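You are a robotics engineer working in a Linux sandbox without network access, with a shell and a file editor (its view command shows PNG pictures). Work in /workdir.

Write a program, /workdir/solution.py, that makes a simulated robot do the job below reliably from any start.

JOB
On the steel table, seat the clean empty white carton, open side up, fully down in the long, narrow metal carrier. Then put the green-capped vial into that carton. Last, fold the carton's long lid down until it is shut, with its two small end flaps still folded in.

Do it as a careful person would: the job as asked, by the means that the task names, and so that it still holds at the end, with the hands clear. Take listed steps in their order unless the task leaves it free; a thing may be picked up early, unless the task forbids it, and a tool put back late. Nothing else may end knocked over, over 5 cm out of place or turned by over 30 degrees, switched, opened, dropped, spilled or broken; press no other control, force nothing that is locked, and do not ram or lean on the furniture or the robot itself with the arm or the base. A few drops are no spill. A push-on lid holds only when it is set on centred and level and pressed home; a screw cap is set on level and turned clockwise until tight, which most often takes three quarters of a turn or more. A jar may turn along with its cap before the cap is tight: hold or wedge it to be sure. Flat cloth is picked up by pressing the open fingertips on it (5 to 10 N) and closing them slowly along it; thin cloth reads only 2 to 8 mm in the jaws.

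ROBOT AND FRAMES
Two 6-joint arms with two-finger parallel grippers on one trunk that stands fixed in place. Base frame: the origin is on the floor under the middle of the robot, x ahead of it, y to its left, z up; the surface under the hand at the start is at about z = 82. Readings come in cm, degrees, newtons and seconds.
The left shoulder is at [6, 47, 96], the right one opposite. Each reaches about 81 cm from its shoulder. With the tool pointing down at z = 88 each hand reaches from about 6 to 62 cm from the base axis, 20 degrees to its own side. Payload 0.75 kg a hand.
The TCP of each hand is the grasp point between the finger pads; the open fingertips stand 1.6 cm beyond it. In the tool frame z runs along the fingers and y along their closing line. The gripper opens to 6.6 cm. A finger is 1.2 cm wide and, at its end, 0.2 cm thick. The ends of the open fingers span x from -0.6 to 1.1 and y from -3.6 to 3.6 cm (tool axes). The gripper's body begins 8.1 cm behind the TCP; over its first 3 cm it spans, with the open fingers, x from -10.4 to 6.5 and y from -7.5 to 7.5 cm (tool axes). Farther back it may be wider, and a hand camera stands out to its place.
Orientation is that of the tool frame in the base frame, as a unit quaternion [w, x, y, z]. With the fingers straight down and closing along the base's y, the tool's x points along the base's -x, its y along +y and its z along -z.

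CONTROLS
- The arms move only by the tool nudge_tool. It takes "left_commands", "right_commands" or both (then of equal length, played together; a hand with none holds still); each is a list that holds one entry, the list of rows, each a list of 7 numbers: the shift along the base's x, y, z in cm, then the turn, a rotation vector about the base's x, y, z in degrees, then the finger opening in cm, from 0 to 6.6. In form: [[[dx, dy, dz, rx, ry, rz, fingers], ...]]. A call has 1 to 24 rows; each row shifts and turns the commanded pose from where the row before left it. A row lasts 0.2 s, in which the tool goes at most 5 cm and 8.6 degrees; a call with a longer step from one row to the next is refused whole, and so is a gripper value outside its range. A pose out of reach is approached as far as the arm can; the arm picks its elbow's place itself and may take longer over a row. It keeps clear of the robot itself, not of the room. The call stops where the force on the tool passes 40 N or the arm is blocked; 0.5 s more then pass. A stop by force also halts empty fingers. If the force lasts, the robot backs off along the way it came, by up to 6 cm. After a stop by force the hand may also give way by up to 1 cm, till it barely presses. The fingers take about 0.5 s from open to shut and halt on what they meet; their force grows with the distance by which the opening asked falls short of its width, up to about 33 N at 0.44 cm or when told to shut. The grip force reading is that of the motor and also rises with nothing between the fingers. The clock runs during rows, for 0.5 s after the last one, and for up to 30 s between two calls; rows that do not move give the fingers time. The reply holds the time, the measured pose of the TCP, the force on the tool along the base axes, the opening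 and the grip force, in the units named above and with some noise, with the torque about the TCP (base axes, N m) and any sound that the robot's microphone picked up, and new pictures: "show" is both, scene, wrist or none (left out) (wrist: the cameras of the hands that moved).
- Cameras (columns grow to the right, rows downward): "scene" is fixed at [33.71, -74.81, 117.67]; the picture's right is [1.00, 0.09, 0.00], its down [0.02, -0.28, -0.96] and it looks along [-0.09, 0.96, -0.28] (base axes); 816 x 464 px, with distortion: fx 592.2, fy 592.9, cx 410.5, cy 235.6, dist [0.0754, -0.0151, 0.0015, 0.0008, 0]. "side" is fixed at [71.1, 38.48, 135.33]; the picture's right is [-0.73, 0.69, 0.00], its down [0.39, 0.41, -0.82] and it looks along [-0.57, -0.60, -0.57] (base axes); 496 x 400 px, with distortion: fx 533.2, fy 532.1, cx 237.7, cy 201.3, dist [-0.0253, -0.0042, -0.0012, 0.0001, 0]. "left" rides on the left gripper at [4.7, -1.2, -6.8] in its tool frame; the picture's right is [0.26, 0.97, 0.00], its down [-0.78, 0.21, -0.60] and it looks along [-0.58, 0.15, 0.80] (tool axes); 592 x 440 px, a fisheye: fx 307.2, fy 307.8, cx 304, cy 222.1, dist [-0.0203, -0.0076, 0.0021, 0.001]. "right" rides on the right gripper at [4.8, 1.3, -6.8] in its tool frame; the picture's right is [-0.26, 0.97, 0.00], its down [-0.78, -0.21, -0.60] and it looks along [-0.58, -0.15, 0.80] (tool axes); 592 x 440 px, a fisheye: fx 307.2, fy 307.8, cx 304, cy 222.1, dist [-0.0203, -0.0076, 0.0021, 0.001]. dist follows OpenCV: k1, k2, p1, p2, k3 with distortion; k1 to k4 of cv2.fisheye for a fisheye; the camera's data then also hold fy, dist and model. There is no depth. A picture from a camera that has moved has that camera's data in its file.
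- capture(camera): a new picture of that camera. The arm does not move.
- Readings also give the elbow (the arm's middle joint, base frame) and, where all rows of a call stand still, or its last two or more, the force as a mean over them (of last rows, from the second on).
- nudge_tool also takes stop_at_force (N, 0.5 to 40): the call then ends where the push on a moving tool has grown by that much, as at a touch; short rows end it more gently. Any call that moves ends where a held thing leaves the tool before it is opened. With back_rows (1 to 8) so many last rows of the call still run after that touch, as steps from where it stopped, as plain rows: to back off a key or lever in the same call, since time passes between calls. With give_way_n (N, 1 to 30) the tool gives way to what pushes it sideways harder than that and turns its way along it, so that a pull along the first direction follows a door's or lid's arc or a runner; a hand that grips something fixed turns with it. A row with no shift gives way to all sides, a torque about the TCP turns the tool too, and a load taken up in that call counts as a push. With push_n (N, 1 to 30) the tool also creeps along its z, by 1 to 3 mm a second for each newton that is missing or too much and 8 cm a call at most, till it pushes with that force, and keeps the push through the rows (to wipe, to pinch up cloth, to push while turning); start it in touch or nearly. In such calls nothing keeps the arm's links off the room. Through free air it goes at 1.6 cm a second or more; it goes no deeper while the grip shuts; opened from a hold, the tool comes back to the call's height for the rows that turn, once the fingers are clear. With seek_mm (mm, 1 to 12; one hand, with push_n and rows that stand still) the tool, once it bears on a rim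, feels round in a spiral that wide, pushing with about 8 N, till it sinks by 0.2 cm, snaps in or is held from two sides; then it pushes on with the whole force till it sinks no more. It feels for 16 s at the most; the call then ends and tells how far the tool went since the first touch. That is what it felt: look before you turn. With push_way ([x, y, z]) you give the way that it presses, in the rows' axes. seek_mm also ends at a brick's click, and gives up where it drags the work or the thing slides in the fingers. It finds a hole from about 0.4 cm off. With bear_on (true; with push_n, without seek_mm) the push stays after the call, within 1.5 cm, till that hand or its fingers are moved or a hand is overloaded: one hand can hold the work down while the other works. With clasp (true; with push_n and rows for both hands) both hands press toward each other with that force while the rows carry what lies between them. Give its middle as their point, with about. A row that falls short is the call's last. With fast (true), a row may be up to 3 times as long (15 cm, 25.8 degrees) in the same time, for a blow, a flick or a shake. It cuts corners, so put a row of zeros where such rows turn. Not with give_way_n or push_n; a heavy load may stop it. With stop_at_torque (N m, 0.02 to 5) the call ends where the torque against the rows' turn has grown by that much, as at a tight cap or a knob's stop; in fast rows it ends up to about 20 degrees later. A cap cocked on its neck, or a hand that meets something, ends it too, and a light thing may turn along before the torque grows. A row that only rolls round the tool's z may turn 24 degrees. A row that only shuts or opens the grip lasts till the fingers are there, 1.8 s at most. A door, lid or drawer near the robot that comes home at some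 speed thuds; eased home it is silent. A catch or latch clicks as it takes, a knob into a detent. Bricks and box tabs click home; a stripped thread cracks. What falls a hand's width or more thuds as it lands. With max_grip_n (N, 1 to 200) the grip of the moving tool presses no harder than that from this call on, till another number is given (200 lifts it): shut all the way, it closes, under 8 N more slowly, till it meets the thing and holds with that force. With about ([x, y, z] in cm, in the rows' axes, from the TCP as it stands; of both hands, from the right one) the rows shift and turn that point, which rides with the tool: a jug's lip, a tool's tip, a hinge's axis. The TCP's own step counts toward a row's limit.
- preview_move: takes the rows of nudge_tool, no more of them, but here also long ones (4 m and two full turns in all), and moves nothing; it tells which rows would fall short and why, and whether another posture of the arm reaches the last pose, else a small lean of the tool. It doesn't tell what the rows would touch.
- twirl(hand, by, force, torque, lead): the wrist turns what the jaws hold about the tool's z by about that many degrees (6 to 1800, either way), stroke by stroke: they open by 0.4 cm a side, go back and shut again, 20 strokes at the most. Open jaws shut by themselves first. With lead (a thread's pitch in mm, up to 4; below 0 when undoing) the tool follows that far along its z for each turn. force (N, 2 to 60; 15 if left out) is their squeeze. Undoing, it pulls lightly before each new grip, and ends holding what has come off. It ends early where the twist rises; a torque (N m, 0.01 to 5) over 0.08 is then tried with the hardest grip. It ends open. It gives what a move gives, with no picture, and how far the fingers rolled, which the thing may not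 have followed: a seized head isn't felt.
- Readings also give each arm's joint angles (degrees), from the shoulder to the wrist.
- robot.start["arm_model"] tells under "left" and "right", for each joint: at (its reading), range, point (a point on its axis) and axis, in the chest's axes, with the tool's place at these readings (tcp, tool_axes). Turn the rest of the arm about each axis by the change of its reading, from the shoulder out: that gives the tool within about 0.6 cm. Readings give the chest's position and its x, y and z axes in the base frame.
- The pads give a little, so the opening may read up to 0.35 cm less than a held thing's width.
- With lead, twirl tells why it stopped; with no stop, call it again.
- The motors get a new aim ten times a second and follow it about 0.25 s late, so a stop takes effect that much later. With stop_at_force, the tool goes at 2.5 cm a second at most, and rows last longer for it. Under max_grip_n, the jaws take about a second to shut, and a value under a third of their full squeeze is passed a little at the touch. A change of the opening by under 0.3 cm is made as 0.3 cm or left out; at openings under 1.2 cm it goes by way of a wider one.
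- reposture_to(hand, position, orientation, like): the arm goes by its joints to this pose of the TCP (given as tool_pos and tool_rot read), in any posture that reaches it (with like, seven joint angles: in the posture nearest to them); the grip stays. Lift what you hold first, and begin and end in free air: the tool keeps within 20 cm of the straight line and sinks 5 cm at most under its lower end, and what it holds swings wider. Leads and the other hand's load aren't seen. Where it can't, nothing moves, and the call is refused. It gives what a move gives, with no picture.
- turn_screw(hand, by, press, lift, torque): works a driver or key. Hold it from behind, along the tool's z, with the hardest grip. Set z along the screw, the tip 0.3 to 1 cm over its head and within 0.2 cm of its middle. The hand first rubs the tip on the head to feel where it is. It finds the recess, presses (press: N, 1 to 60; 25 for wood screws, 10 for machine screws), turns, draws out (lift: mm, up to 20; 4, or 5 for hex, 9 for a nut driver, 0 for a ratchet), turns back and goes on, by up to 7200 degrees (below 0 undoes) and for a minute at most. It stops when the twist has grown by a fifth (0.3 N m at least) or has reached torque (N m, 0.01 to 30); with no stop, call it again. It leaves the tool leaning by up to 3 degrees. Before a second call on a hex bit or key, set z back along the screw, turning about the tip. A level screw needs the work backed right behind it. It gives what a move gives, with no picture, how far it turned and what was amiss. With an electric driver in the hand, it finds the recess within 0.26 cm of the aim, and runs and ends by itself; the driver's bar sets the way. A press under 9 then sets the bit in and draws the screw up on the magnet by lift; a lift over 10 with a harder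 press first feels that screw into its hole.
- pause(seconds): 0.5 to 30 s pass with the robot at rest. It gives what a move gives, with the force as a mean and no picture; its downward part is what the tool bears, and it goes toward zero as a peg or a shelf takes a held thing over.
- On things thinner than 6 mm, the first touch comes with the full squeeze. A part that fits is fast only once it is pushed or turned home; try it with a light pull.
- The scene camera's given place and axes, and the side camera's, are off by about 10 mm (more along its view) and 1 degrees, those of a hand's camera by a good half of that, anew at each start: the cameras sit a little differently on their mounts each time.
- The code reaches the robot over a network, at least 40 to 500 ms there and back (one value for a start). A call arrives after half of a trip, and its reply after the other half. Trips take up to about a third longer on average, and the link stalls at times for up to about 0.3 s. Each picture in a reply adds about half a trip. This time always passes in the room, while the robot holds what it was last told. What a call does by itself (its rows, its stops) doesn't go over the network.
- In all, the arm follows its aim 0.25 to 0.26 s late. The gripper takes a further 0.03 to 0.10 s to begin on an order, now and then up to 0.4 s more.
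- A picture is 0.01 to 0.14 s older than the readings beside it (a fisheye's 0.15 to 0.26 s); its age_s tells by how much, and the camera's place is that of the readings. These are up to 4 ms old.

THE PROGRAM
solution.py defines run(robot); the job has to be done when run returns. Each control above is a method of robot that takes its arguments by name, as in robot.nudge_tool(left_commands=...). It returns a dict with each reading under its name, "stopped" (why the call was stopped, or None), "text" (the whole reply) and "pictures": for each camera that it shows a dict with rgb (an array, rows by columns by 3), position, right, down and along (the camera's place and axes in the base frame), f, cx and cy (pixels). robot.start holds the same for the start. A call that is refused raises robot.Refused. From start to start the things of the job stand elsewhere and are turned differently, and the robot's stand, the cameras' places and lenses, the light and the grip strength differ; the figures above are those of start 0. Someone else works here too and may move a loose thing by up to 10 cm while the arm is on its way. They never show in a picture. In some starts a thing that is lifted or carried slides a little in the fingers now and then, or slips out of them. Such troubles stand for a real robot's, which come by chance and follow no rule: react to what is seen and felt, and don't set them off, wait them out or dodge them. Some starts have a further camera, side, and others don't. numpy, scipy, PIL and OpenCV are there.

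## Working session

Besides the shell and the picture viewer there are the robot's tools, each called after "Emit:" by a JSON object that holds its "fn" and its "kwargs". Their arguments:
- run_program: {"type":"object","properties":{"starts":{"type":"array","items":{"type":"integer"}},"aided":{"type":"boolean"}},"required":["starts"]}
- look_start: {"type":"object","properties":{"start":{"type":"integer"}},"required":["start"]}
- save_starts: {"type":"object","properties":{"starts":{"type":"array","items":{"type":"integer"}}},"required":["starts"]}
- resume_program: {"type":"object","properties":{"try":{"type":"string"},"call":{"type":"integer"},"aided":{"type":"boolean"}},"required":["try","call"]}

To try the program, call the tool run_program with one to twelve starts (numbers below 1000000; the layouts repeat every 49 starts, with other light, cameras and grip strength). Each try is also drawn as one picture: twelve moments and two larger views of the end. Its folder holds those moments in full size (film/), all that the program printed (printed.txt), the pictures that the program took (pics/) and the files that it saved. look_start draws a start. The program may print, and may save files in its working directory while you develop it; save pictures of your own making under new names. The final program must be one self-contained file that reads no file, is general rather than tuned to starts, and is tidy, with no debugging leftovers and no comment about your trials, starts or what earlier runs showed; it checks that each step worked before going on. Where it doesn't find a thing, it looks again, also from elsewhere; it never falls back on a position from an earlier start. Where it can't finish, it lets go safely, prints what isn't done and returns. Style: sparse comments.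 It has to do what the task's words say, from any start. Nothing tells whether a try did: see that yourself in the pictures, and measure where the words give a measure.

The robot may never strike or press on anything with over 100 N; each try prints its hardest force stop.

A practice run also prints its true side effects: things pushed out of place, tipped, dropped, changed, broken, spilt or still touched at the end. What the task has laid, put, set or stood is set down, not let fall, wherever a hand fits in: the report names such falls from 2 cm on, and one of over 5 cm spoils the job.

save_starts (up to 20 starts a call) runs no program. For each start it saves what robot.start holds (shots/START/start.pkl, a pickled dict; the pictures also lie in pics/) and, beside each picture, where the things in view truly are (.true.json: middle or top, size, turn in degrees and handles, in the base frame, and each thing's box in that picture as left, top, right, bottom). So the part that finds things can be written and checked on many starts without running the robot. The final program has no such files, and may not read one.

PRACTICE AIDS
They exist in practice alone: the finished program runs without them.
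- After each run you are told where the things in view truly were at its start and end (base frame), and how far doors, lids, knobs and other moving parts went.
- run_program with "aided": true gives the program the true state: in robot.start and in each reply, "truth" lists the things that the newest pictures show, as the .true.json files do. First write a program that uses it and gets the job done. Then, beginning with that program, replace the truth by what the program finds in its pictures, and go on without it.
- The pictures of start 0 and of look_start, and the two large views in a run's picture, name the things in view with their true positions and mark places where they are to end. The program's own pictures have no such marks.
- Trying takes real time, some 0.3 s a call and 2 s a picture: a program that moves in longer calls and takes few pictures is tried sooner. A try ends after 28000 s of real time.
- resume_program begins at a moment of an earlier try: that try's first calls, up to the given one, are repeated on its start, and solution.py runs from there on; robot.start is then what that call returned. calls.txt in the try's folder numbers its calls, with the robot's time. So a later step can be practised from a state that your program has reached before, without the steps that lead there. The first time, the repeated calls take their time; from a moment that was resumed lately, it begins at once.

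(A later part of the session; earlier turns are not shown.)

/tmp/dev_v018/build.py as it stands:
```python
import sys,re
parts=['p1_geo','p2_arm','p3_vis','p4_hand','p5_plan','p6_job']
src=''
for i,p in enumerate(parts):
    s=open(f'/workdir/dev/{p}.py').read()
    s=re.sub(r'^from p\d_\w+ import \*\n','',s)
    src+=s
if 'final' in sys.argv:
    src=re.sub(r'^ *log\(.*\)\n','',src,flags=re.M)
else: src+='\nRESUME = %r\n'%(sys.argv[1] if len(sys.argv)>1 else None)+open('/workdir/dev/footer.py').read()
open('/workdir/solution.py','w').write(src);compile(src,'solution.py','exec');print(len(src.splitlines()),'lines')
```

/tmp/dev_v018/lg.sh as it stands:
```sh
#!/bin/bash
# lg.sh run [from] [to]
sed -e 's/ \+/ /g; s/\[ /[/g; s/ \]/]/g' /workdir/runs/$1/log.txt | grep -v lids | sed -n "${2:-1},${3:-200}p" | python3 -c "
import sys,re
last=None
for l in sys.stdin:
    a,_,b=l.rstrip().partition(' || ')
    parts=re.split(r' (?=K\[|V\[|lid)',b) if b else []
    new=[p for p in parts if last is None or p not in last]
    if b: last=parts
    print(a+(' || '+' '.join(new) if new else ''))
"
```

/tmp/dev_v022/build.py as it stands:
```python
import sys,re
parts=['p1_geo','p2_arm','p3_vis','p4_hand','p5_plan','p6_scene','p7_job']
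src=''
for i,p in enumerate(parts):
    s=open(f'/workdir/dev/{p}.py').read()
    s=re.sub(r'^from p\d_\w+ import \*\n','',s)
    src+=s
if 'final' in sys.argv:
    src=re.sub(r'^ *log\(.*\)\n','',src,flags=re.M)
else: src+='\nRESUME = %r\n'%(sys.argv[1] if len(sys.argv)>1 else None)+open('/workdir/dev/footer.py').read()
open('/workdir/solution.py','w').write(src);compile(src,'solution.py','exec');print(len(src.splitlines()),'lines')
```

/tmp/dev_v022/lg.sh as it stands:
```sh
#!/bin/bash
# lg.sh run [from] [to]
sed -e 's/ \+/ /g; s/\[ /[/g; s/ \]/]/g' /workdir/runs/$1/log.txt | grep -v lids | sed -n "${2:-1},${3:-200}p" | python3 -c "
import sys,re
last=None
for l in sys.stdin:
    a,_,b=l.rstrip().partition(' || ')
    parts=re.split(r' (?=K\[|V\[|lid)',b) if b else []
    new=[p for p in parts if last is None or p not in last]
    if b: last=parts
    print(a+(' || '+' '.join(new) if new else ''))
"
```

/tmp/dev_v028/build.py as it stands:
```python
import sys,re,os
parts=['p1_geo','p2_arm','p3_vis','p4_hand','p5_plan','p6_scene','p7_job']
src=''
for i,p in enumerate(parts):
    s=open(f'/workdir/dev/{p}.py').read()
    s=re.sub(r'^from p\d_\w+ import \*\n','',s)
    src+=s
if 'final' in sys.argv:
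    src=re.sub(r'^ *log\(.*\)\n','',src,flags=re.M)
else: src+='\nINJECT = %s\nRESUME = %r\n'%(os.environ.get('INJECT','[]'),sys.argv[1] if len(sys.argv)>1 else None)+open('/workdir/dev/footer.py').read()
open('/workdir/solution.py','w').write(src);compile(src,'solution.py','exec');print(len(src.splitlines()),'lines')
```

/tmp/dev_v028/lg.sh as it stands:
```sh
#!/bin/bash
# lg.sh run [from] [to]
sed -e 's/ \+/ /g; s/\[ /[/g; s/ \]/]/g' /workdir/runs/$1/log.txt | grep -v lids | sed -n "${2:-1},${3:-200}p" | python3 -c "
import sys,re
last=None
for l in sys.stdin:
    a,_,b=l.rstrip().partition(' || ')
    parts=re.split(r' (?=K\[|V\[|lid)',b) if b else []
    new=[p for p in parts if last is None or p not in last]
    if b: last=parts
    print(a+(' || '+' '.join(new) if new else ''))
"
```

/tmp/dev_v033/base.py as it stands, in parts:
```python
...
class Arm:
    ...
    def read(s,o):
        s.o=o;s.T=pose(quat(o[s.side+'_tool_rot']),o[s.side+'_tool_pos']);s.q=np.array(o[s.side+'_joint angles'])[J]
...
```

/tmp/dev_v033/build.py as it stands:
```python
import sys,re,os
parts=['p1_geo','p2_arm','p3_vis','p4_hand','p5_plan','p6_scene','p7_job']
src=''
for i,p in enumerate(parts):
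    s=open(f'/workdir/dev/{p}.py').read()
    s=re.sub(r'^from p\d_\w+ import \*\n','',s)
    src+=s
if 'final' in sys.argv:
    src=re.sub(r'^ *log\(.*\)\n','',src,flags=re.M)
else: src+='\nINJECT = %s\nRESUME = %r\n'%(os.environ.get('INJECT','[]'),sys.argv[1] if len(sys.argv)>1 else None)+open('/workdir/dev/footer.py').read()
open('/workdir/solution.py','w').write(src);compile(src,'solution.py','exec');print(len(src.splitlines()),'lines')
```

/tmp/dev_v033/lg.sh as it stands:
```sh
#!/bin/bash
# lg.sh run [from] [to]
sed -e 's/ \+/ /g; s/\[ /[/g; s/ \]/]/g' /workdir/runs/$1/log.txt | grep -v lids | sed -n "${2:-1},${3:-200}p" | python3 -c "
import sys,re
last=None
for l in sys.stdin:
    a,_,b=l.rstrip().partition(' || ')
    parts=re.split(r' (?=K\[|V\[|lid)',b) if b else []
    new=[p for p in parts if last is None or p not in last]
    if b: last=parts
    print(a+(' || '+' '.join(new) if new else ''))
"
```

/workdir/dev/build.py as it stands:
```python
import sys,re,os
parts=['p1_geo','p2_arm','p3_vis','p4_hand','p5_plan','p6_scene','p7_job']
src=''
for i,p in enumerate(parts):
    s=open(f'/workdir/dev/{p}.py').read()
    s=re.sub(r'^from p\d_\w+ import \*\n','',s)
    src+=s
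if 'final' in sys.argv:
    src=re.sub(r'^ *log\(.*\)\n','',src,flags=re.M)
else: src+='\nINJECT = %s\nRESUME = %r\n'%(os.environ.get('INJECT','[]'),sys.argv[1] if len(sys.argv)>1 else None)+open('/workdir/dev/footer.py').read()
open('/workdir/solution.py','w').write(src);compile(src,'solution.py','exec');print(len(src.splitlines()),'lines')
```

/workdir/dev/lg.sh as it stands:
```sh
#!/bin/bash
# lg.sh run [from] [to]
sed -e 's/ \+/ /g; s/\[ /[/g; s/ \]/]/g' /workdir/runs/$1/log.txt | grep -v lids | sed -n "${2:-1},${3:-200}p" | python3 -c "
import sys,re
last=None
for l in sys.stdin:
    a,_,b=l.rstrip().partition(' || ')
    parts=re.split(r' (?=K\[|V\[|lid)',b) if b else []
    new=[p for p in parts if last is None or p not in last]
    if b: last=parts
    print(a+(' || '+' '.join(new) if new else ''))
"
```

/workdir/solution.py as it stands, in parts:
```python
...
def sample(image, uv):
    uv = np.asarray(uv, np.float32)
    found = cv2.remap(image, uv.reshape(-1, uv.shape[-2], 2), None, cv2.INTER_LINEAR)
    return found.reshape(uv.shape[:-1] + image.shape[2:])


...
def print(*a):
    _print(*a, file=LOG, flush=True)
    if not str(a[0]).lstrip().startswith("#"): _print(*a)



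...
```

```bash
cd /workdir && INJECT='[("drop","carton",2,0.75),("move","grasp_vial","vial",(-4,7,0)),("move","refine","carton",(5,-4,20),"self.load is not None"),("move","squeeze","carton",(-4,3,-15))]' python dev/build.py && python -m py_compile solution.py
```

```text
1992 lines
```

Emit:
{"fn": "run_program", "kwargs": {"starts": [40,36,39,37], "aided": true}}

```text
start 40: the program ran to its end; ended at 575 s after 374 calls; force stops 0; side effects: none; picture: runs/042_start40/film.png
truly, at the start (base frame, cm): empty carton middle [34.3, 11.6, 84.0], turned 0.0 degrees; carton carrier top [48.5, 8.2, 82.4], turned -8.0 degrees; green-capped vial middle [37.9, -18.8, 83.7], turned -90.0 degrees; empty carton top [34.3, 11.6, 82.2], turned 0.0 degrees; carton lid middle [37.4, 11.6, 87.6], turned to 130.3 degrees (shut 0.0, open 165.0); front dust flap middle [34.4, 7.1, 86.1], turned to -0.0 degrees (shut 0.0, open 150.0); flip-off cap middle [37.9, -18.8, 85.6], turned -90.0 degrees; rear dust flap middle [34.3, 16.1, 86.1], turned to -0.0 degrees (shut 0.0, open 150.0); front dust flap middle [53.5, 17.0, 87.3], turned to 112.0 degrees (shut 0.0, open 150.0); carton carrier middle [48.5, 8.2, 83.8], turned -8.0 degrees; packed vial middle [55.5, 18.0, 84.1], turned 153.0 degrees; sample box lid middle [59.7, 40.0, 86.8], turned to -0.0 degrees (shut 0.0, open 115.0); packed vial middle [55.7, 16.3, 84.1], turned -75.0 degrees; packed vial middle [57.6, 18.2, 84.1], turned 81.0 degrees; carton lid middle [60.1, 14.5, 87.7], turned to 125.0 degrees (shut 0.0, open 165.0); packed vial middle [57.8, 16.5, 84.1], turned -37.0 degrees
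truly, at the end (base frame, cm): empty carton middle [48.3, 8.2, 84.4], turned 175.0 degrees; carton carrier top [48.5, 8.2, 82.4], turned -8.0 degrees; empty carton top [48.3, 8.2, 82.6], turned 175.0 degrees; carton lid middle [48.3, 8.2, 86.6], turned to -0.0 degrees (shut 0.0, open 165.0); start button middle [50.7, -55.5, 88.2], slid to -0.0 (shut 0.0, open 0.4); sample box lid middle [59.7, 40.0, 86.8], turned to -0.0 degrees (shut 0.0, open 115.0); front dust flap middle [53.5, 17.0, 87.3], turned to 112.0 degrees (shut 0.0, open 150.0); stop button middle [50.7, -62.4, 88.2], slid to -0.0 (shut 0.0, open 0.4); front dust flap middle [48.7, 12.6, 86.5], turned to -0.0 degrees (shut 0.0, open 150.0); carton drawer middle [33.7, 26.4, 70.0], slid to 0.0 (shut 0.0, open 30.0); lidded sample box middle [59.9, 40.0, 84.3], turned -94.0 degrees; power switch middle [58.7, -55.5, 88.8], turned to 90.0 degrees (shut 0.0, open 90.0); packed vial middle [55.5, 18.0, 84.1], turned 153.0 degrees; reject tray middle [60.9, -43.5, 84.2], turned -93.0 degrees; vial rack middle [60.9, -32.5, 82.9], turned -90.0 degrees; capless vial middle [61.9, -44.8, 84.1], turned -40.0 degrees
truly, parts that move: carton lid turns from 0 (shut) to 165 (open) degrees: 130.3 at the start, 130.3 to 130.3 on the way, 130.3 at the end; front dust flap turns from 0 (shut) to 150 (open) degrees: -0 at the start, -0 to -0 on the way, -0 at the end; rear dust flap turns from 0 (shut) to 150 (open) degrees: -0 at the start, -0 to -0 on the way, -0 at the end; front dust flap turns from 0 (shut) to 150 (open) degrees: 112 at the start, 112 to 112 on the way, 112 at the end; sample box lid turns from 0 (shut) to 115 (open) degrees: -0 at the start, -0 to -0 on the way, -0 at the end; carton lid turns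 from 0 (shut) to 165 (open) degrees: 125 at the start, 125 to 125 on the way, 125 at the end; tool drawer slides from 0 (shut) to 300 (open) mm: 0 at the start, 0 to 0 on the way, 0 at the end; carton drawer slides from 0 (shut) to 300 (open) mm: 0 at the start, 0 to 0 on the way, 0 at the end
STOP 44 the held thing left the tool (injected) [('left', array([ 50.,  16., 103.,   7.,  52., -50.]), array([32.5, 12.9, 88.8]))]
Trouble in seating the carton in the carrier: the arm was stopped: the held thing left the tool (injected).
INJECTED grasp_vial vial (-4, 7, 0)
Trouble in putting the vial into the carton: the vial isn't seen where it was.
INJECTED refine carton (5, -4, 20)
Trouble in putting the vial into the carton: the carton isn't seen where it was.
INJECTED squeeze carton (-4, 3, -15)
Trouble in shutting the lid: the carton isn't seen where it was.
The carton is seated, holds the vial and is shut.
final rel [-0.2  -0.03  0.35] lid -0.0 vial tilt 0

start 36: the program ran to its end; ended at 432 s after 315 calls; force stops 0; side effects: none; picture: runs/042_start36/film.png
truly, at the start (base frame, cm): empty carton middle [34.9, 14.6, 84.0], turned 112.0 degrees; carton carrier top [46.8, 0.5, 82.4], turned -96.0 degrees; green-capped vial middle [38.3, -23.8, 83.7], turned -90.0 degrees; empty carton top [34.9, 14.6, 82.2], turned 112.0 degrees; carton lid middle [33.7, 17.5, 87.6], turned to 130.3 degrees (shut 0.0, open 165.0); rear dust flap middle [30.7, 13.0, 86.1], turned to -0.0 degrees (shut 0.0, open 150.0); carton carrier middle [46.8, 0.5, 83.8], turned -96.0 degrees; front dust flap middle [39.1, 16.3, 86.1], turned to -0.0 degrees (shut 0.0, open 150.0); flip-off cap middle [38.3, -23.8, 85.6], turned -90.0 degrees; front dust flap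 middle [53.9, 12.0, 87.3], turned to 112.0 degrees (shut 0.0, open 150.0); packed vial middle [55.9, 13.0, 84.1], turned 153.0 degrees; carton lid middle [60.5, 9.5, 87.7], turned to 125.0 degrees (shut 0.0, open 165.0); packed vial middle [58.2, 11.5, 84.1], turned -37.0 degrees; packed vial middle [58.0, 13.2, 84.1], turned 81.0 degrees; tool drawer middle [33.7, -21.8, 70.0], slid to 0.0 (shut 0.0, open 30.0); front dust flap middle [54.9, 46.1, 87.3], turned to 112.0 degrees (shut 0.0, open 150.0)
truly, at the end (base frame, cm): empty carton middle [46.5, 0.7, 84.4], turned 85.0 degrees; carton carrier top [46.4, 0.6, 82.4], turned -95.0 degrees; green-capped vial middle [46.2, 0.6, 84.3], turned -66.0 degrees; empty carton top [46.5, 0.7, 82.6], turned 85.0 degrees; carton lid middle [46.5, 0.7, 86.6], turned to -0.0 degrees (shut 0.0, open 165.0); front dust flap middle [54.9, 46.1, 87.3], turned to 112.0 degrees (shut 0.0, open 150.0); start button middle [50.7, -60.5, 88.2], slid to -0.0 (shut 0.0, open 0.4); sample box lid middle [60.1, 35.0, 86.8], turned to -0.0 degrees (shut 0.0, open 115.0); carton lid middle [61.3, 43.2, 87.7], turned to 125.0 degrees (shut 0.0, open 165.0); lidded sample box middle [60.3, 35.0, 84.3], turned -94.0 degrees; tool drawer middle [33.7, -21.8, 70.0], slid to 0.0 (shut 0.0, open 30.0); vial rack middle [61.3, -37.5, 82.9], turned -90.0 degrees; carton drawer middle [33.7, 21.4, 70.0], slid to 0.0 (shut 0.0, open 30.0); oil-stained carton middle [61.3, 46.2, 84.0], turned -90.0 degrees; stop button middle [50.7, -67.4, 88.2], slid to -0.0 (shut 0.0, open 0.4); front dust flap middle [53.9, 12.0, 87.3], turned to 112.0 degrees (shut 0.0, open 150.0)
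truly, parts that move: carton lid turns from 0 (shut) to 165 (open) degrees: 130.3 at the start, 130.3 to 130.3 on the way, 130.3 at the end; rear dust flap turns from 0 (shut) to 150 (open) degrees: -0 at the start, -0 to -0 on the way, -0 at the end; front dust flap turns from 0 (shut) to 150 (open) degrees: -0 at the start, -0 to -0 on the way, -0 at the end; front dust flap turns from 0 (shut) to 150 (open) degrees: 112 at the start, 112 to 112 on the way, 112 at the end; carton lid turns from 0 (shut) to 165 (open) degrees: 125 at the start, 125 to 125 on the way, 125 at the end; tool drawer slides from 0 (shut) to 300 (open) mm: 0 at the start, 0 to 0 on the way, 0 at the end; front dust flap turns from 0 (shut) to 150 (open) degrees: 112 at the start, 112 to 112 on the way, 112 at the end; kitchen scale tare button slides from 0 (shut) to 2 (open) mm: -0 at the start, -0 to -0 on the way, -0 at the end
STOP 43 the held thing left the tool (injected) [('left', array([ 66.,  23.,  99., -40.,  62., 107.]), array([34.4, 12.1, 88.8]))]
Trouble in seating the carton in the carrier: the arm was stopped: the held thing left the tool (injected).
INJECTED grasp_vial vial (-4, 7, 0)
Trouble in putting the vial into the carton: the vial isn't seen where it was.
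INJECTED refine carton (5, -4, 20)
Trouble in putting the vial into the carton: the carton isn't seen where it was.
INJECTED squeeze carton (-4, 3, -15)
Trouble in shutting the lid: the carton isn't seen where it was.
The carton is seated, holds the vial and is shut.
final rel [-0.11  0.09  0.35] lid -0.0 vial tilt 0

start 39: the program ran to its end; ended at 476 s after 363 calls; force stops 0; side effects: none; picture: runs/042_start39/film.png
truly, at the start (base frame, cm): empty carton middle [37.2, 5.7, 84.0], turned -125.0 degrees; carton carrier top [30.5, -9.0, 82.4], turned 102.0 degrees; green-capped vial middle [24.9, -18.8, 83.7], turned -90.0 degrees; empty carton top [37.2, 5.7, 82.2], turned -125.0 degrees; carton lid middle [35.4, 3.2, 87.6], turned to 130.3 degrees (shut 0.0, open 165.0); front dust flap middle [40.5, 17.0, 87.3], turned to 112.0 degrees (shut 0.0, open 150.0); flip-off cap middle [24.9, -18.8, 85.6], turned -90.0 degrees; front dust flap middle [33.5, 8.3, 86.1], turned to -0.0 degrees (shut 0.0, open 150.0); carton carrier middle [30.5, -9.0, 83.8], turned 102.0 degrees; carton lid middle [47.1, 14.5, 87.7], turned to 125.0 degrees (shut 0.0, open 165.0); packed vial middle [42.5, 18.0, 84.1], turned 153.0 degrees; packed vial middle [42.7, 16.3, 84.1], turned -75.0 degrees; packed vial middle [44.6, 18.2, 84.1], turned 81.0 degrees; packed vial middle [44.8, 16.5, 84.1], turned -37.0 degrees; rear dust flap middle [40.8, 3.1, 86.1], turned to -0.0 degrees (shut 0.0, open 150.0); packed vial middle [46.8, 18.3, 84.1], turned 39.0 degrees
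truly, at the end (base frame, cm): empty carton middle [29.9, -9.2, 84.4], turned 103.0 degrees; carton carrier top [29.7, -9.0, 82.4], turned 101.0 degrees; green-capped vial middle [30.0, -9.7, 84.3], turned 67.0 degrees; empty carton top [29.9, -9.2, 82.6], turned 103.0 degrees; carton lid middle [29.9, -9.2, 86.6], turned to -0.0 degrees (shut 0.0, open 165.0); front dust flap middle [41.5, 51.1, 87.3], turned to 112.0 degrees (shut 0.0, open 150.0); sample box lid middle [46.7, 40.0, 86.8], turned to -0.0 degrees (shut 0.0, open 115.0); carton lid middle [47.9, 48.2, 87.7], turned to 125.0 degrees (shut 0.0, open 165.0); lidded sample box middle [46.9, 40.0, 84.3], turned -94.0 degrees; front dust flap middle [40.5, 17.0, 87.3], turned to 112.0 degrees (shut 0.0, open 150.0); reject tray middle [47.9, -43.5, 84.2], turned -93.0 degrees; capless vial middle [48.9, -44.8, 84.1], turned -40.0 degrees; vial rack middle [47.9, -32.5, 82.9], turned -90.0 degrees; capless vial middle [50.9, -41.8, 84.1], turned -90.0 degrees; oil-stained carton middle [47.9, 51.2, 84.0], turned -90.0 degrees; packed vial middle [42.5, 18.0, 84.1], turned 153.0 degrees
truly, parts that move: carton lid turns from 0 (shut) to 165 (open) degrees: 130.3 at the start, 130.3 to 130.3 on the way, 130.3 at the end; front dust flap turns from 0 (shut) to 150 (open) degrees: 112 at the start, 112 to 112 on the way, 112 at the end; front dust flap turns from 0 (shut) to 150 (open) degrees: -0 at the start, -0 to -0 on the way, -0 at the end; carton lid turns from 0 (shut) to 165 (open) degrees: 125 at the start, 125 to 125 on the way, 125 at the end; rear dust flap turns from 0 (shut) to 150 (open) degrees: -0 at the start, -0 to -0 on the way, -0 at the end; front dust flap turns from 0 (shut) to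 150 (open) degrees: 112 at the start, 112 to 112 on the way, 112 at the end; sample box lid turns from 0 (shut) to 115 (open) degrees: -0 at the start, -0 to -0 on the way, -0 at the end; carton lid turns from 0 (shut) to 165 (open) degrees: 125 at the start, 125 to 125 on the way, 125 at the end
STOP 33 the held thing left the tool (injected) [('left', array([52., 30., 82., -2., 62., 17.]), array([37.2,  7.4, 88.4]))]
Trouble in seating the carton in the carrier: the arm was stopped: the held thing left the tool (injected).
INJECTED grasp_vial vial (-4, 7, 0)
Trouble in putting the vial into the carton: the vial isn't seen where it was.
INJECTED refine carton (5, -4, 20)
Trouble in putting the vial into the carton: the carton isn't seen where it was.
INJECTED squeeze carton (-4, 3, -15)
Trouble in shutting the lid: the carton isn't seen where it was.
The carton is seated, holds the vial and is shut.
final rel [-0.23 -0.16  0.35] lid -0.0 vial tilt 0

start 37: the program ran to its end; ended at 353 s after 279 calls; force stops 0; side effects: none; picture: runs/042_start37/film.png
truly, at the start (base frame, cm): empty carton middle [31.8, 6.4, 84.0], turned -41.0 degrees; carton carrier top [43.3, -7.1, 82.4], turned 71.0 degrees; green-capped vial middle [30.7, -23.8, 83.7], turned -90.0 degrees; empty carton top [31.8, 6.4, 82.2], turned -41.0 degrees; carton lid middle [34.1, 4.3, 87.6], turned to 130.3 degrees (shut 0.0, open 165.0); rear dust flap middle [34.8, 9.7, 86.1], turned to -0.0 degrees (shut 0.0, open 150.0); front dust flap middle [28.9, 3.0, 86.1], turned to -0.0 degrees (shut 0.0, open 150.0); front dust flap middle [46.3, 12.0, 87.3], turned to 112.0 degrees (shut 0.0, open 150.0); flip-off cap middle [30.7, -23.8, 85.6], turned -90.0 degrees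; carton carrier middle [43.3, -7.1, 83.8], turned 71.0 degrees; packed vial middle [48.3, 13.0, 84.1], turned 153.0 degrees; packed vial middle [48.5, 11.3, 84.1], turned -75.0 degrees; carton lid middle [52.9, 9.5, 87.7], turned to 125.0 degrees (shut 0.0, open 165.0); packed vial middle [50.4, 13.2, 84.1], turned 81.0 degrees; packed vial middle [50.6, 11.5, 84.1], turned -37.0 degrees; packed vial middle [52.6, 13.3, 84.1], turned 39.0 degrees
truly, at the end (base frame, cm): empty carton middle [43.0, -7.1, 84.4], turned -114.0 degrees; carton carrier top [43.0, -6.9, 82.4], turned 71.0 degrees; green-capped vial middle [42.9, -7.5, 84.3], turned -60.0 degrees; empty carton top [43.0, -7.1, 82.6], turned -114.0 degrees; carton lid middle [43.0, -7.1, 86.6], turned to -0.0 degrees (shut 0.0, open 165.0); front dust flap middle [47.3, 46.1, 87.3], turned to 112.0 degrees (shut 0.0, open 150.0); sample box lid middle [52.5, 35.0, 86.8], turned to -0.0 degrees (shut 0.0, open 115.0); carton lid middle [53.7, 43.2, 87.7], turned to 125.0 degrees (shut 0.0, open 165.0); lidded sample box middle [52.7, 35.0, 84.3], turned -94.0 degrees; vial rack middle [53.7, -37.5, 82.9], turned -90.0 degrees; reject tray middle [53.7, -48.5, 84.2], turned -93.0 degrees; oil-stained carton middle [53.7, 46.2, 84.0], turned -90.0 degrees; start button middle [50.7, -60.5, 88.2], slid to -0.0 (shut 0.0, open 0.4); capless vial middle [54.7, -49.8, 84.1], turned -40.0 degrees; capless vial middle [56.7, -46.8, 84.1], turned -90.0 degrees; transparent box middle [54.2, -23.0, 84.7], turned -88.0 degrees
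truly, parts that move: carton lid turns from 0 (shut) to 165 (open) degrees: 130.3 at the start, 130.3 to 130.3 on the way, 130.3 at the end; rear dust flap turns from 0 (shut) to 150 (open) degrees: -0 at the start, -0 to -0 on the way, -0 at the end; front dust flap turns from 0 (shut) to 150 (open) degrees: -0 at the start, -0 to -0 on the way, -0 at the end; front dust flap turns from 0 (shut) to 150 (open) degrees: 112 at the start, 112 to 112 on the way, 112 at the end; carton lid turns from 0 (shut) to 165 (open) degrees: 125 at the start, 125 to 125 on the way, 125 at the end; front dust flap turns from 0 (shut) to 150 (open) degrees: 112 at the start, 112 to 112 on the way, 112 at the end; sample box lid turns from 0 (shut) to 115 (open) degrees: -0 at the start, -0 to -0 on the way, -0 at the end; carton lid turns from 0 (shut) to 165 (open) degrees: 125 at the start, 125 to 125 on the way, 125 at the end
STOP 43 the held thing left the tool (injected) [('right', array([66., 42., 60., -3., 66., 24.]), array([30. ,  5.6, 88.8]))]
Trouble in seating the carton in the carrier: the arm was stopped: the held thing left the tool (injected).
INJECTED grasp_vial vial (-4, 7, 0)
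Trouble in putting the vial into the carton: the vial isn't seen where it was.
INJECTED refine carton (5, -4, 20)
Trouble in putting the vial into the carton: the carton isn't seen where it was.
INJECTED squeeze carton (-4, 3, -15)
Trouble in shutting the lid: the carton isn't seen where it was.
The carton is seated, holds the vial and is shut.
final rel [-0.19 -0.07  0.35] lid -0.0 vial tilt 0
```

```bash
cd /workdir && for d in 042_start40 042_start37; do echo "== $d"; bash dev/lg.sh $d 1 400 | grep -E "STEP|seated|shut|Trouble|heard|final|inside|squeezed|lowered" | cut -c1-200 | tail -32; done
```

```text
== 042_start40
Trouble in putting the vial into the carton: the carton isn't seen where it was.
#190 STEP survey
#195 seated [49.4 8.8 80.6] y173 t6.1 rel=[0.77 0.1 -3.23] s=[0.49 0.54 0.11 0.34] lid=50 || V[38.1 -3. 83.7] t0
#200 seated [48.3 9.4 81.2] y167 t8.5 rel=[-0.31 -0.06 0.89] s=[0.63 0.48 0.8 1.91] lid=140
#203 seated [47.3 6.7 81.5] y-11 t1.8 rel=[0.15 0.25 1.22] s=[0.61 0.43 0.86 0.79] lid=140
#208 seated [47.1 7.4 80.8] y-12 t6.7 rel=[0.16 0.4 1.62] s=[0.61 0.51 0.12 0.51] lid=110
#208 STEP seat_carton
#211 seated [47.9 8.2 83.5] y-12 t1.3 rel=[0.06 -0.05 -0.42] s=[0.72 0.85 0.2 0.95] lid=140
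#211 STEP load_vial
#227 seated [48.6 8.4 82.] y-12 t1.4 rel=[0.09 -0. -0.04] s=[0.79 0.85 0.04 0.18] lid=140
#249 lowered gap 1.40 err=[-0.07 -0.22 0.27] || V[48.3 8.2 84.9] t0
#255 seated [48.7 8.2 82.] y-12 t0.2 rel=[0.07 -0. 0.] s=[0.79 0.85 0.03 0.22] lid=140
#255 inside at=[-0.54 -0.23 3.87]
#255 STEP fold_lid
#263 seated [48.8 7.9 82.] y-11 t0.9 rel=[-0.14 -0.04 1.76] s=[0.7 0.85 0.11 0.43] lid=140
Trouble in shutting the lid: the carton isn't seen where it was.
#272 STEP survey
#280 seated [44.5 9.2 81.8] y153 t3.2 rel=[0.95 -0.05 -2.83] s=[0.29 0.87 0.02 0.21] lid=155 || C[44.2 9.5 82.2] y-24 t4 V[44.2 9.5 84.1] t4 lid159.8
#293 seated [48.1 5.5 83.4] y161 t11.8 rel=[5.09 -0.27 -15.46] s=[0.2 0.48 0.11 1.73] lid=155
#293 STEP seat_carton
#296 seated [48.3 7. 83.9] y-12 t6.7 rel=[-4.34 0.45 -16.26] s=[0.69 0.87 0.01 0.07] lid=155
#301 seated [47.6 8.2 81.9] y-12 t1.6 rel=[-4.54 0.48 -17.14] s=[0.72 0.82 0.03 0.2] lid=155
#309 seated [48.3 7.8 81.7] y164 t1.3 rel=[4.48 -0.38 -14.32] s=[0.55 0.81 0.06 0.54] lid=155
#341 seated [47.1 8.3 82.1] y-12 t1.3 rel=[-0.86 -0.12 0.87] s=[0.81 0.82 0.09 0.53] lid=155
#341 STEP fold_lid
#344 seated [47.4 8.2 82.] y-12 t0.2 rel=[-0.86 -0.11 0.57] s=[0.76 0.81 0.1 0.54] lid=155
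#358 squeezed middle=-0.76 at=[-0.75 0.06 3.02] || C[48.3 8.2 82.4] y175 t0 rel[-0.2 -0.03 0.35] 3 V[48.3 8.2 84.3] t0 lid99.1
 #365 ['heard: thud']
#370 seated [47.5 8.3 82.1] y-12 t0.9 rel=[-0.19 -0.17 2.78] s=[0.78 0.89 0.15 0.62] lid=0
#370 shut lid=0 error=0.33
The carton is seated, holds the vial and is shut.
final rel [-0.2 -0.03 0.35] lid -0.0 vial tilt 0
== 042_start37
#107 seated [43. -7.6 82.7] y65 t1.8 rel=[-0.62 -0.18 -0.34] s=[0.83 0.8 0.01 0.17] lid=135
Trouble in putting the vial into the carton: the vial isn't seen where it was.
#115 STEP survey
#120 seated [41.8 -8.4 81.7] y65 t4.2 rel=[-0.58 -0.24 -0.17] s=[0.64 0.76 0.05 0.11] lid=135
#123 seated [42.8 -8.8 82.] y65 t2.0 rel=[-0.66 -0.25 -0.13] s=[0.64 0.76 0.04 0.03] lid=135
#123 STEP load_vial
#133 seated [43.3 -7.6 82.2] y65 t2.3 rel=[-0.61 -0.18 -0.09] s=[0.81 0.82 0.01 0.09] lid=135
Trouble in putting the vial into the carton: the carton isn't seen where it was.
#161 STEP survey
#166 seated [50.3 -9.1 83.6] y78 t4.6 rel=[0.01 -0.08 0.22] s=[0.24 0.16 0.27 1.11] lid=135 || V[30.7 -23.5 83.7] t0
#176 seated [42. -8.5 82.1] y-114 t1.2 rel=[-0.15 -0.12 2.12] s=[0.76 0.17 0.5 2.86] lid=135
#179 seated [42.9 -8.3 81.5] y66 t3.8 rel=[-0.14 -0.21 -0.96] s=[0.66 0.48 0.49 2.41] lid=135
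#182 seated [41.9 -8.1 81.5] y63 t6.5 rel=[-0.18 -0.06 1.88] s=[0.56 0.78 0.04 0.39] lid=130
#182 STEP load_vial
#192 seated [42.9 -8.8 81.7] y62 t3.0 rel=[0.36 -0.13 2.78] s=[0.63 0.71 0.03 0.28] lid=130
#213 lowered gap 1.44 err=[0.03 -0.07 0.22] || V[42.7 -8. 85.4] t3
#219 seated [42.6 -9.1 82.] y63 t0.1 rel=[0.24 -0.14 2.19] s=[0.65 0.73 0.04 0.53] lid=130
#219 inside at=[0.45 -0.04 3.28]
#219 STEP fold_lid
#224 seated [42.5 -9.4 81.9] y65 t3.7 rel=[-0.56 -0.22 -0.77] s=[0.68 0.74 0.03 0.24] lid=130
Trouble in shutting the lid: the carton isn't seen where it was.
#232 STEP survey
#237 seated [41.5 -9.3 81.3] y63 t7.7 rel=[-0.05 -0.17 -2.65] s=[0.54 0.73 0.17 1.03] lid=130 || lid123.2
#240 seated [43.4 -7.5 82.8] y65 t1.5 rel=[-0.44 0.08 -4.46] s=[0.7 0.79 0.27 0.78] lid=130
#240 STEP fold_lid
#245 seated [43.6 -8.5 81.2] y65 t6.0 rel=[-0.09 -0.14 -4.67] s=[0.74 0.83 0.16 0.36] lid=125
#261 squeezed middle=0.01 at=[0.12 0.01 2.79] || C[43. -7. 82.4] y-114 t0 rel[-0.09 -0.03 0.35] -5 V[42.9 -7.3 84.3] t0 lid101.5
 #268 ['heard: thud']
#275 seated [42.7 -9.7 81.9] y65 t0.4 rel=[-0.18 -0.27 -4.2] s=[0.69 0.75 0.29 0.48] lid=0
#275 shut lid=0 error=0.39
The carton is seated, holds the vial and is shut.
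final rel [-0.19 -0.07 0.35] lid -0.0 vial tilt 0
```

```bash
cd /workdir && python dev/build.py final && python -m py_compile solution.py && cp solution.py /tmp/final_v043.py && diff /tmp/final_v036.py solution.py; python - <<'E'
import ast,re,random
s=open('/workdir/solution.py').read(); t=ast.parse(s)
names=[n.name for n in ast.walk(t) if isinstance(n,(ast.FunctionDef,ast.ClassDef))]
for n in t.body:
    if isinstance(n,ast.Assign):
        names+=[x.id for tt in n.targets for x in ast.walk(tt) if isinstance(x,ast.Name)]
print('unused',[n for n in names if len(re.findall(r'\b'+n+r'\b',s))<2], 'log' ,re.findall(r'^ *log\(.*',s,flags=re.M), 'open(' in s, 'truth' in s, max(map(len,s.splitlines())))
import os
used={int(d.split('start')[1]) for d in os.listdir('/workdir/runs') if 'start' in d}
random.seed(43); L=[43,31,10,26,28]+random.sample([i for i in range(49) if i not in (43,31,10,26,28)],44)
out=[]
for l in L:
    while True:
        n=random.randrange(100,20000)*49+l
        if n not in used: out.append(n);break
for i in range(0,49,12): print(out[i:i+12])
E
```

```text
1833 lines
317,318c317,318
< HINGE = np.array([1.77, 0.0, 4.08])
< LID_WIDTH, LID_OPEN = 3.86, 130
---
> HINGE, HINGE_OUTSIDE = np.array([1.77, 0.0, 4.08]), np.array([1.89, 0.0, 4.1])
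> LID_WIDTH, LID_OPEN, LID_CLEAR = 3.86, 130, 95
390,391c390,392
<     along, out = np.array([0, HALF_LENGTH, 0]), lid_way(lid) * LID_WIDTH
<     a, b = HINGE - along, HINGE + along
---
>     hinge, width = (HINGE, LID_WIDTH) if lid > 60 else (HINGE_OUTSIDE, 2 * HINGE_OUTSIDE[0])
>     along, out = np.array([0, HALF_LENGTH, 0]), lid_way(lid) * width
>     a, b = hinge - along, hinge + along
532a534,549
> def best_step(found, prior, back, reach):
>     """The share of the edges that the pictures bear out, and the step that lays the points on them."""
>     place, strength, A, worth = map(np.concatenate, zip(*found))
>     x = np.zeros(len(back))
>     if len(A) < 12:
>         return 0.0, x
>     for blur in np.geomspace(reach * 0.5, max(reach * 0.2, 0.7), 6):
>         w = strength * np.exp(-0.5 * ((place - (A @ x)[:, None]) / blur) ** 2)
>         total = w.sum(1)
>         weight = worth * total / (total + 0.15) / (4 * blur ** 2)
>         wanted = (w * place).sum(1) / (total + 1e-9)
>         x = np.linalg.solve(A.T @ (A * weight[:, None]) + prior, A.T @ (weight * wanted) + prior @ back)
>     hits = (strength * np.exp(-0.5 * (place - (A @ x)[:, None]) ** 2)).max(1)
>     return float(hits @ worth / (worth.sum() + 5)), x
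> 
> 
534,535c551
<     """Fits one pose to (view, shape) pairs; the deviations are about and along the base's axes.
<     Returns the share of the edges that the pictures bear out, and the pose."""
---
>     """The (score, pose) that suits all the (view, shape) pairs; the deviations are about and along the base's axes."""
541,543d556
<         place, strength, A, worth = map(np.concatenate, zip(*found))
<         if len(A) < 12:
<             return 0.0, T
545,551c558
<         x = np.zeros(6)
<         for blur in np.geomspace(reach * 0.5, max(reach * 0.2, 0.7), 6):
<             w = strength * np.exp(-0.5 * ((place - (A @ x)[:, None]) / blur) ** 2)
<             total = w.sum(1)
<             weight = worth * total / (total + 0.15) / (4 * blur ** 2)
<             wanted = (w * place).sum(1) / (total + 1e-9)
<             x = np.linalg.solve(A.T @ (A * weight[:, None]) + prior, A.T @ (weight * wanted) + prior @ back)
---
>         score, x = best_step(found, prior, back, reach)
553,554c560
<     hits = (strength * np.exp(-0.5 * (place - (A @ x)[:, None]) ** 2)).max(1)
<     return float(hits @ worth / (worth.sum() + 5)), T
---
>     return score, T
1107a1114,1126
> def fit_seat(view, carrier, shape, seat):
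>     """Fits the carrier's pose and the carton's place on its plate together. Returns the score and both."""
>     prior = np.diag(np.array([2, 2, 2, 0.5, 0.5, 0.5, 3, 0.5, 0.15]) ** -2.0)
>     for reach in (5, 4, 3, 2):
>         carton, found = shape.moved(seat), []
>         for part, other in ((CARRIER, carton), (carton, CARRIER)):
>             place, strength, A, worth = edge_candidates(view, part, carrier, reach, [(other, carrier)])
>             found.append((place, strength, np.c_[A, A[:, 2:5] * (part is carton)], worth))
>         score, x = best_step(found, prior, np.r_[np.zeros(8), -seat[1, 3]], reach)
>         carrier, seat = carrier @ pose(rot(x[:3]), x[3:6]), pose(rz(x[6]), [*x[7:], 0]) @ seat
>     return score, carrier, seat
> 
> 
1121c1140,1141
<     _, K = fit([(view, CARRIER.joined(shape, seat))], K, [2] * 3, [0.5] * 3, (3, 2))
---
>     centred = pose(rz(180 * (seat[0, 0] < 0)), PLATE * UP)
>     _, K, seat = max((fit_seat(view, K, shape, T) for T in (seat, centred)), key=first)
1136c1156
<         self.lid, self.roll, self.lying = LID_OPEN, 0, False
---
>         self.lid, self.roll, self.folded, self.lying = LID_OPEN, 0, False, False
1242a1263,1266
>     def may_stand_at(self, lid):
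>         """An open lid that overhangs something looks like a shut one, so a low lid counts only once it was worked on."""
>         return self.folded or lid >= LID_CLEAR
> 
1267c1291
<         elif is_white(view, T, lid) and (lid >= 95 or self.lid < 95):
---
>         elif is_white(view, T, lid) and self.may_stand_at(lid):
1283c1307,1308
<         seated = find_seated(view, self.carrier, flattened(seat, PLATE), self.lid)
---
>         found = find_seated(view, self.carrier, flattened(seat, PLATE), self.lid)
>         seated = found is not None and self.may_stand_at(found[2])
1285c1310
<             (T, seat, self.lid), self.roll = seated, 0
---
>             (T, seat, self.lid), self.roll = found, 0
1336,1337c1361,1363
<         if not self.study(hand, view, name) or self.roll != roll or apart(self.carton, carton)[1] > 30:
<             raise Trouble("the %s is no longer where it was" % name)
---
>         found = self.study(hand, view, name) and self.roll == roll
>         if not found or abs(wrap(yaw_of(self.carton) - yaw_of(carton), 360 if self.lid else 180)) > 30:
>             raise Trouble("the %s isn't seen where it was" % name)
1344c1370
<             raise Trouble("the %s is no longer where it was" % name)
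---
>             raise Trouble("the %s isn't seen where it was" % name)
1551,1555d1576
<     def check_open(self):
<         if self.lid < 95:
<             self.lid = LID_OPEN
<             raise Trouble("the carton's lid seems to be in the way")
< 
1617c1638,1639
<         self.check_open()
---
>         if self.lid < LID_CLEAR:
>             raise Trouble("the lid is in the way of the fingers")
1665c1687
<                 raise Trouble("the vial is no longer where it was")
---
>                 raise Trouble("the vial isn't seen where it was")
1695d1716
<         self.check_open()
1770c1791
<         if self.unseated():
---
>         if self.unseated() or (self.lid == 0 and error <= CENTRED):
1773a1795
>         self.folded = True
unused ['run'] log [] False False 130
[156010, 739343, 536805, 535057, 854098, 709424, 272753, 207720, 133607, 517954, 85315, 954516]
[435400, 595841, 303591, 975473, 117889, 891151, 186801, 481773, 799572, 585443, 701732, 71275]
[764483, 671108, 971256, 139201, 579883, 209050, 143363, 252326, 926660, 498632, 179827, 864261]
[686924, 716314, 947611, 65871, 240209, 8932, 174705, 204489, 207228, 32289, 547005, 195239]
[859629]
```

Emit:
{"fn": "run_program", "kwargs": {"starts": [156010,739343,536805,535057,854098,709424,272753,207720,133607,517954,85315,954516], "aided": false}}

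```text
start 156010: the program ran to its end; ended at 263 s after 153 calls; force stops 0; side effects: none; picture: runs/043_start156010/film.png
truly, at the start (base frame, cm): empty carton middle [27.7, 24.0, 84.0], turned 21.0 degrees; carton carrier top [28.9, -7.7, 82.4], turned 67.0 degrees; green-capped vial middle [24.0, -18.8, 83.7], turned -90.0 degrees; empty carton top [27.7, 24.0, 82.2], turned 21.0 degrees; carton lid middle [30.6, 25.1, 87.6], turned to 130.3 degrees (shut 0.0, open 165.0); start button middle [50.7, -55.5, 88.2], slid to -0.0 (shut 0.0, open 0.4); capless vial middle [48.0, -44.8, 84.1], turned -40.0 degrees; reject tray middle [47.0, -43.5, 84.2], turned -93.0 degrees; capless vial middle [50.0, -41.8, 84.1], turned -90.0 degrees; stop button middle [50.7, -62.4, 88.2], slid to -0.0 (shut 0.0, open 0.4); power switch middle [58.7, -55.5, 88.8], turned to 90.0 degrees (shut 0.0, open 90.0); vial rack middle [47.0, -32.5, 82.9], turned -90.0 degrees; rear dust flap middle [26.1, 28.2, 86.1], turned to -0.0 degrees (shut 0.0, open 150.0); speed dial middle [58.7, -62.4, 88.8], turned to 45.0 degrees (shut 0.0, open 90.0); sample box lid middle [45.8, 40.0, 86.8], turned to -0.0 degrees (shut 0.0, open 115.0); front dust flap middle [29.4, 19.8, 86.1], turned to -0.0 degrees (shut 0.0, open 150.0)
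truly, at the end (base frame, cm): empty carton middle [28.9, -7.6, 84.4], turned 67.0 degrees; carton carrier top [28.9, -7.7, 82.4], turned 67.0 degrees; green-capped vial middle [28.8, -7.4, 84.3], turned -85.0 degrees; empty carton top [28.9, -7.6, 82.6], turned 67.0 degrees; carton lid middle [28.9, -7.6, 86.6], turned to -0.0 degrees (shut 0.0, open 165.0); front dust flap middle [40.6, 51.1, 87.3], turned to 112.0 degrees (shut 0.0, open 150.0); sample box lid middle [45.8, 40.0, 86.8], turned to -0.0 degrees (shut 0.0, open 115.0); carton lid middle [47.0, 48.2, 87.7], turned to 125.0 degrees (shut 0.0, open 165.0); lidded sample box middle [46.0, 40.0, 84.3], turned -94.0 degrees; reject tray middle [47.0, -43.5, 84.2], turned -93.0 degrees; front dust flap middle [39.6, 17.0, 87.3], turned to 112.0 degrees (shut 0.0, open 150.0); capless vial middle [48.0, -44.8, 84.1], turned -40.0 degrees; vial rack middle [47.0, -32.5, 82.9], turned -90.0 degrees; capless vial middle [50.0, -41.8, 84.1], turned -90.0 degrees; oil-stained carton middle [47.0, 51.2, 84.0], turned -90.0 degrees; packed vial middle [41.6, 18.0, 84.1], turned 153.0 degrees
truly, parts that move: carton lid turns from 0 (shut) to 165 (open) degrees: 130.3 at the start, 130.3 to 130.8 on the way, 130.8 at the end; start button slides from 0 (shut) to 4 (open) mm: -0 at the start, -0 to -0 on the way, -0 at the end; stop button slides from 0 (shut) to 4 (open) mm: -0 at the start, -0 to -0 on the way, -0 at the end; power switch turns from 0 (shut) to 90 (open) degrees: 90 at the start, 90 to 90 on the way, 90 at the end; rear dust flap turns from 0 (shut) to 150 (open) degrees: -0 at the start, -0 to 118 on the way, -0 at the end; speed dial turns from 0 (shut) to 90 (open) degrees: 45 at the start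, 45 to 45 on the way, 45 at the end; sample box lid turns from 0 (shut) to 115 (open) degrees: -0 at the start, -0 to -0 on the way, -0 at the end; front dust flap turns from 0 (shut) to 150 (open) degrees: -0 at the start, -0 to -0 on the way, -0 at the end
The carton is seated, holds the vial and is shut.

start 739343: the program ran to its end; ended at 263 s after 170 calls; force stops 0; side effects: none; picture: runs/043_start739343/film.png
truly, at the start (base frame, cm): empty carton middle [42.1, 6.4, 84.0], turned -174.0 degrees; carton carrier top [60.3, 2.7, 82.4], turned 32.0 degrees; green-capped vial middle [42.1, -18.8, 83.7], turned -90.0 degrees; empty carton top [42.1, 6.4, 82.2], turned -174.0 degrees; carton lid middle [39.0, 6.1, 87.6], turned to 130.3 degrees (shut 0.0, open 165.0); flip-off cap middle [42.1, -18.8, 85.6], turned -90.0 degrees; rear dust flap middle [42.5, 1.9, 86.1], turned to -0.0 degrees (shut 0.0, open 150.0); front dust flap middle [41.6, 10.9, 86.1], turned to -0.0 degrees (shut 0.0, open 150.0); front dust flap middle [57.7, 17.0, 87.3], turned to 112.0 degrees (shut 0.0, open 150.0); tool drawer middle [38.7, -16.8, 70.0], slid to 0.0 (shut 0.0, open 30.0); packed vial middle [59.7, 18.0, 84.1], turned 153.0 degrees; packed vial middle [59.9, 16.3, 84.1], turned -75.0 degrees; carton carrier middle [60.3, 2.7, 83.8], turned 32.0 degrees; transparent box middle [65.6, -18.0, 84.7], turned -88.0 degrees; carton lid middle [64.3, 14.5, 87.7], turned to 125.0 degrees (shut 0.0, open 165.0); packed vial middle [61.8, 18.2, 84.1], turned 81.0 degrees
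truly, at the end (base frame, cm): empty carton middle [60.0, 2.4, 84.4], turned -148.0 degrees; carton carrier top [60.3, 2.7, 82.4], turned 32.0 degrees; green-capped vial middle [58.7, 3.8, 84.3], turned -88.0 degrees; empty carton top [60.0, 2.4, 82.6], turned -148.0 degrees; carton lid middle [60.0, 2.4, 86.6], turned to -0.0 degrees (shut 0.0, open 165.0); start button middle [55.7, -55.5, 88.2], slid to -0.0 (shut 0.0, open 0.4); front dust flap middle [58.7, 51.1, 87.3], turned to 112.0 degrees (shut 0.0, open 150.0); carton drawer middle [38.7, 26.4, 70.0], slid to 0.0 (shut 0.0, open 30.0); stop button middle [55.7, -62.4, 88.2], slid to -0.0 (shut 0.0, open 0.4); sample box lid middle [63.9, 40.0, 86.8], turned to -0.0 degrees (shut 0.0, open 115.0); front dust flap middle [57.7, 17.0, 87.3], turned to 112.0 degrees (shut 0.0, open 150.0); carton lid middle [65.1, 48.2, 87.7], turned to 125.0 degrees (shut 0.0, open 165.0); lidded sample box middle [64.1, 40.0, 84.3], turned -94.0 degrees; kitchen scale tare button middle [42.4, 74.5, 87.9], slid to -0.0 (shut 0.0, open 0.2); power switch middle [63.7, -55.5, 88.8], turned to 90.0 degrees (shut 0.0, open 90.0); tool drawer middle [38.7, -16.8, 70.0], slid to 0.0 (shut 0.0, open 30.0)
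truly, parts that move: carton lid turns from 0 (shut) to 165 (open) degrees: 130.3 at the start, 130.3 to 130.3 on the way, 130.3 at the end; rear dust flap turns from 0 (shut) to 150 (open) degrees: -0 at the start, -0 to -0 on the way, -0 at the end; front dust flap turns from 0 (shut) to 150 (open) degrees: -0 at the start, -0 to -0 on the way, -0 at the end; front dust flap turns from 0 (shut) to 150 (open) degrees: 112 at the start, 112 to 112 on the way, 112 at the end; tool drawer slides from 0 (shut) to 300 (open) mm: 0 at the start, 0 to 0 on the way, 0 at the end; carton lid turns from 0 (shut) to 165 (open) degrees: 125 at the start, 125 to 125 on the way, 125 at the end; front dust flap turns from 0 (shut) to 150 (open) degrees: 112 at the start, 112 to 112 on the way, 112 at the end; carton drawer slides from 0 (shut) to 300 (open) mm: 0 at the start, 0 to 0 on the way, 0 at the end
The carton is seated, holds the vial and is shut.

start 536805: the program ran to its end; ended at 189 s after 143 calls; force stops 0; side effects: none; picture: runs/043_start536805/film.png
truly, at the start (base frame, cm): empty carton middle [28.8, 17.0, 84.0], turned 74.0 degrees; carton carrier top [39.3, 1.2, 82.4], turned 16.0 degrees; green-capped vial middle [29.0, -13.8, 83.7], turned -90.0 degrees; empty carton top [28.8, 17.0, 82.2], turned 74.0 degrees; carton lid middle [29.7, 20.0, 87.6], turned to 130.3 degrees (shut 0.0, open 165.0); flip-off cap middle [29.0, -13.8, 85.6], turned -90.0 degrees; carton carrier middle [39.3, 1.2, 83.8], turned 16.0 degrees; front dust flap middle [33.1, 15.8, 86.1], turned to -0.0 degrees (shut 0.0, open 150.0); rear dust flap middle [24.5, 18.3, 86.1], turned to -0.0 degrees (shut 0.0, open 150.0); transparent box middle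 [52.5, -13.0, 84.7], turned -88.0 degrees; front dust flap middle [44.6, 22.0, 87.3], turned to 112.0 degrees (shut 0.0, open 150.0); tool drawer middle [33.7, -11.8, 70.0], slid to 0.0 (shut 0.0, open 30.0); carton lid middle [51.2, 19.5, 87.7], turned to 125.0 degrees (shut 0.0, open 165.0); packed vial middle [46.8, 21.3, 84.1], turned -75.0 degrees; packed vial middle [46.6, 23.0, 84.1], turned 153.0 degrees; packed vial middle [48.9, 21.5, 84.1], turned -37.0 degrees
truly, at the end (base frame, cm): empty carton middle [39.5, 1.2, 84.4], turned 16.0 degrees; carton carrier top [39.3, 1.4, 82.4], turned 16.0 degrees; green-capped vial middle [39.0, 1.1, 84.3], turned -134.0 degrees; empty carton top [39.5, 1.2, 82.6], turned 16.0 degrees; carton lid middle [39.5, 1.2, 86.6], turned to -0.0 degrees (shut 0.0, open 165.0); front dust flap middle [44.6, 22.0, 87.3], turned to 112.0 degrees (shut 0.0, open 150.0); sample box lid middle [50.8, 45.0, 86.8], turned to -0.0 degrees (shut 0.0, open 115.0); start button middle [50.7, -50.5, 88.2], slid to -0.0 (shut 0.0, open 0.4); packed vial middle [46.6, 23.0, 84.1], turned 153.0 degrees; reject tray middle [52.0, -38.5, 84.2], turned -93.0 degrees; lidded sample box middle [51.0, 45.0, 84.3], turned -94.0 degrees; packed vial middle [46.8, 21.3, 84.1], turned -75.0 degrees; capless vial middle [53.0, -39.8, 84.1], turned -40.0 degrees; packed vial middle [48.7, 23.2, 84.1], turned 81.0 degrees; packed vial middle [48.9, 21.5, 84.1], turned -37.0 degrees; stop button middle [50.7, -57.4, 88.2], slid to -0.0 (shut 0.0, open 0.4)
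truly, parts that move: carton lid turns from 0 (shut) to 165 (open) degrees: 130.3 at the start, 130.2 to 130.3 on the way, 130.2 at the end; front dust flap turns from 0 (shut) to 150 (open) degrees: -0 at the start, -0 to -0 on the way, -0 at the end; rear dust flap turns from 0 (shut) to 150 (open) degrees: -0 at the start, -0 to -0 on the way, -0 at the end; front dust flap turns from 0 (shut) to 150 (open) degrees: 112 at the start, 112 to 112 on the way, 112 at the end; tool drawer slides from 0 (shut) to 300 (open) mm: 0 at the start, 0 to 0 on the way, 0 at the end; carton lid turns from 0 (shut) to 165 (open) degrees: 125 at the start, 125 to 125 on the way, 125 at the end; carton lid turns from 0 (shut) to 165 (open) degrees: 130.3 at the start, -0 to 130.4 on the way, -0 at the end; sample box lid turns from 0 (shut) to 115 (open) degrees: -0 at the start, -0 to -0 on the way, -0 at the end
The carton is seated, holds the vial and is shut.

start 535057: the program ran to its end; ended at 265 s after 145 calls; force stops 0; side effects: none; picture: runs/043_start535057/film.png
truly, at the start (base frame, cm): empty carton middle [33.1, 10.7, 84.0], turned -41.0 degrees; carton carrier top [44.7, -16.3, 82.4], turned -8.0 degrees; green-capped vial middle [32.9, -23.8, 83.7], turned -90.0 degrees; empty carton top [33.1, 10.7, 82.2], turned -41.0 degrees; carton lid middle [35.4, 8.6, 87.6], turned to 130.3 degrees (shut 0.0, open 165.0); rear dust flap middle [36.1, 14.0, 86.1], turned to -0.0 degrees (shut 0.0, open 150.0); front dust flap middle [30.2, 7.3, 86.1], turned to -0.0 degrees (shut 0.0, open 150.0); front dust flap middle [48.5, 12.0, 87.3], turned to 112.0 degrees (shut 0.0, open 150.0); flip-off cap middle [32.9, -23.8, 85.6], turned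 -90.0 degrees; packed vial middle [50.5, 13.0, 84.1], turned 153.0 degrees; packed vial middle [50.7, 11.3, 84.1], turned -75.0 degrees; packed vial middle [52.6, 13.2, 84.1], turned 81.0 degrees; carton lid middle [55.1, 9.5, 87.7], turned to 125.0 degrees (shut 0.0, open 165.0); packed vial middle [52.8, 11.5, 84.1], turned -37.0 degrees; packed vial middle [54.8, 13.3, 84.1], turned 39.0 degrees; packed vial middle [54.9, 11.6, 84.1], turned 126.0 degrees
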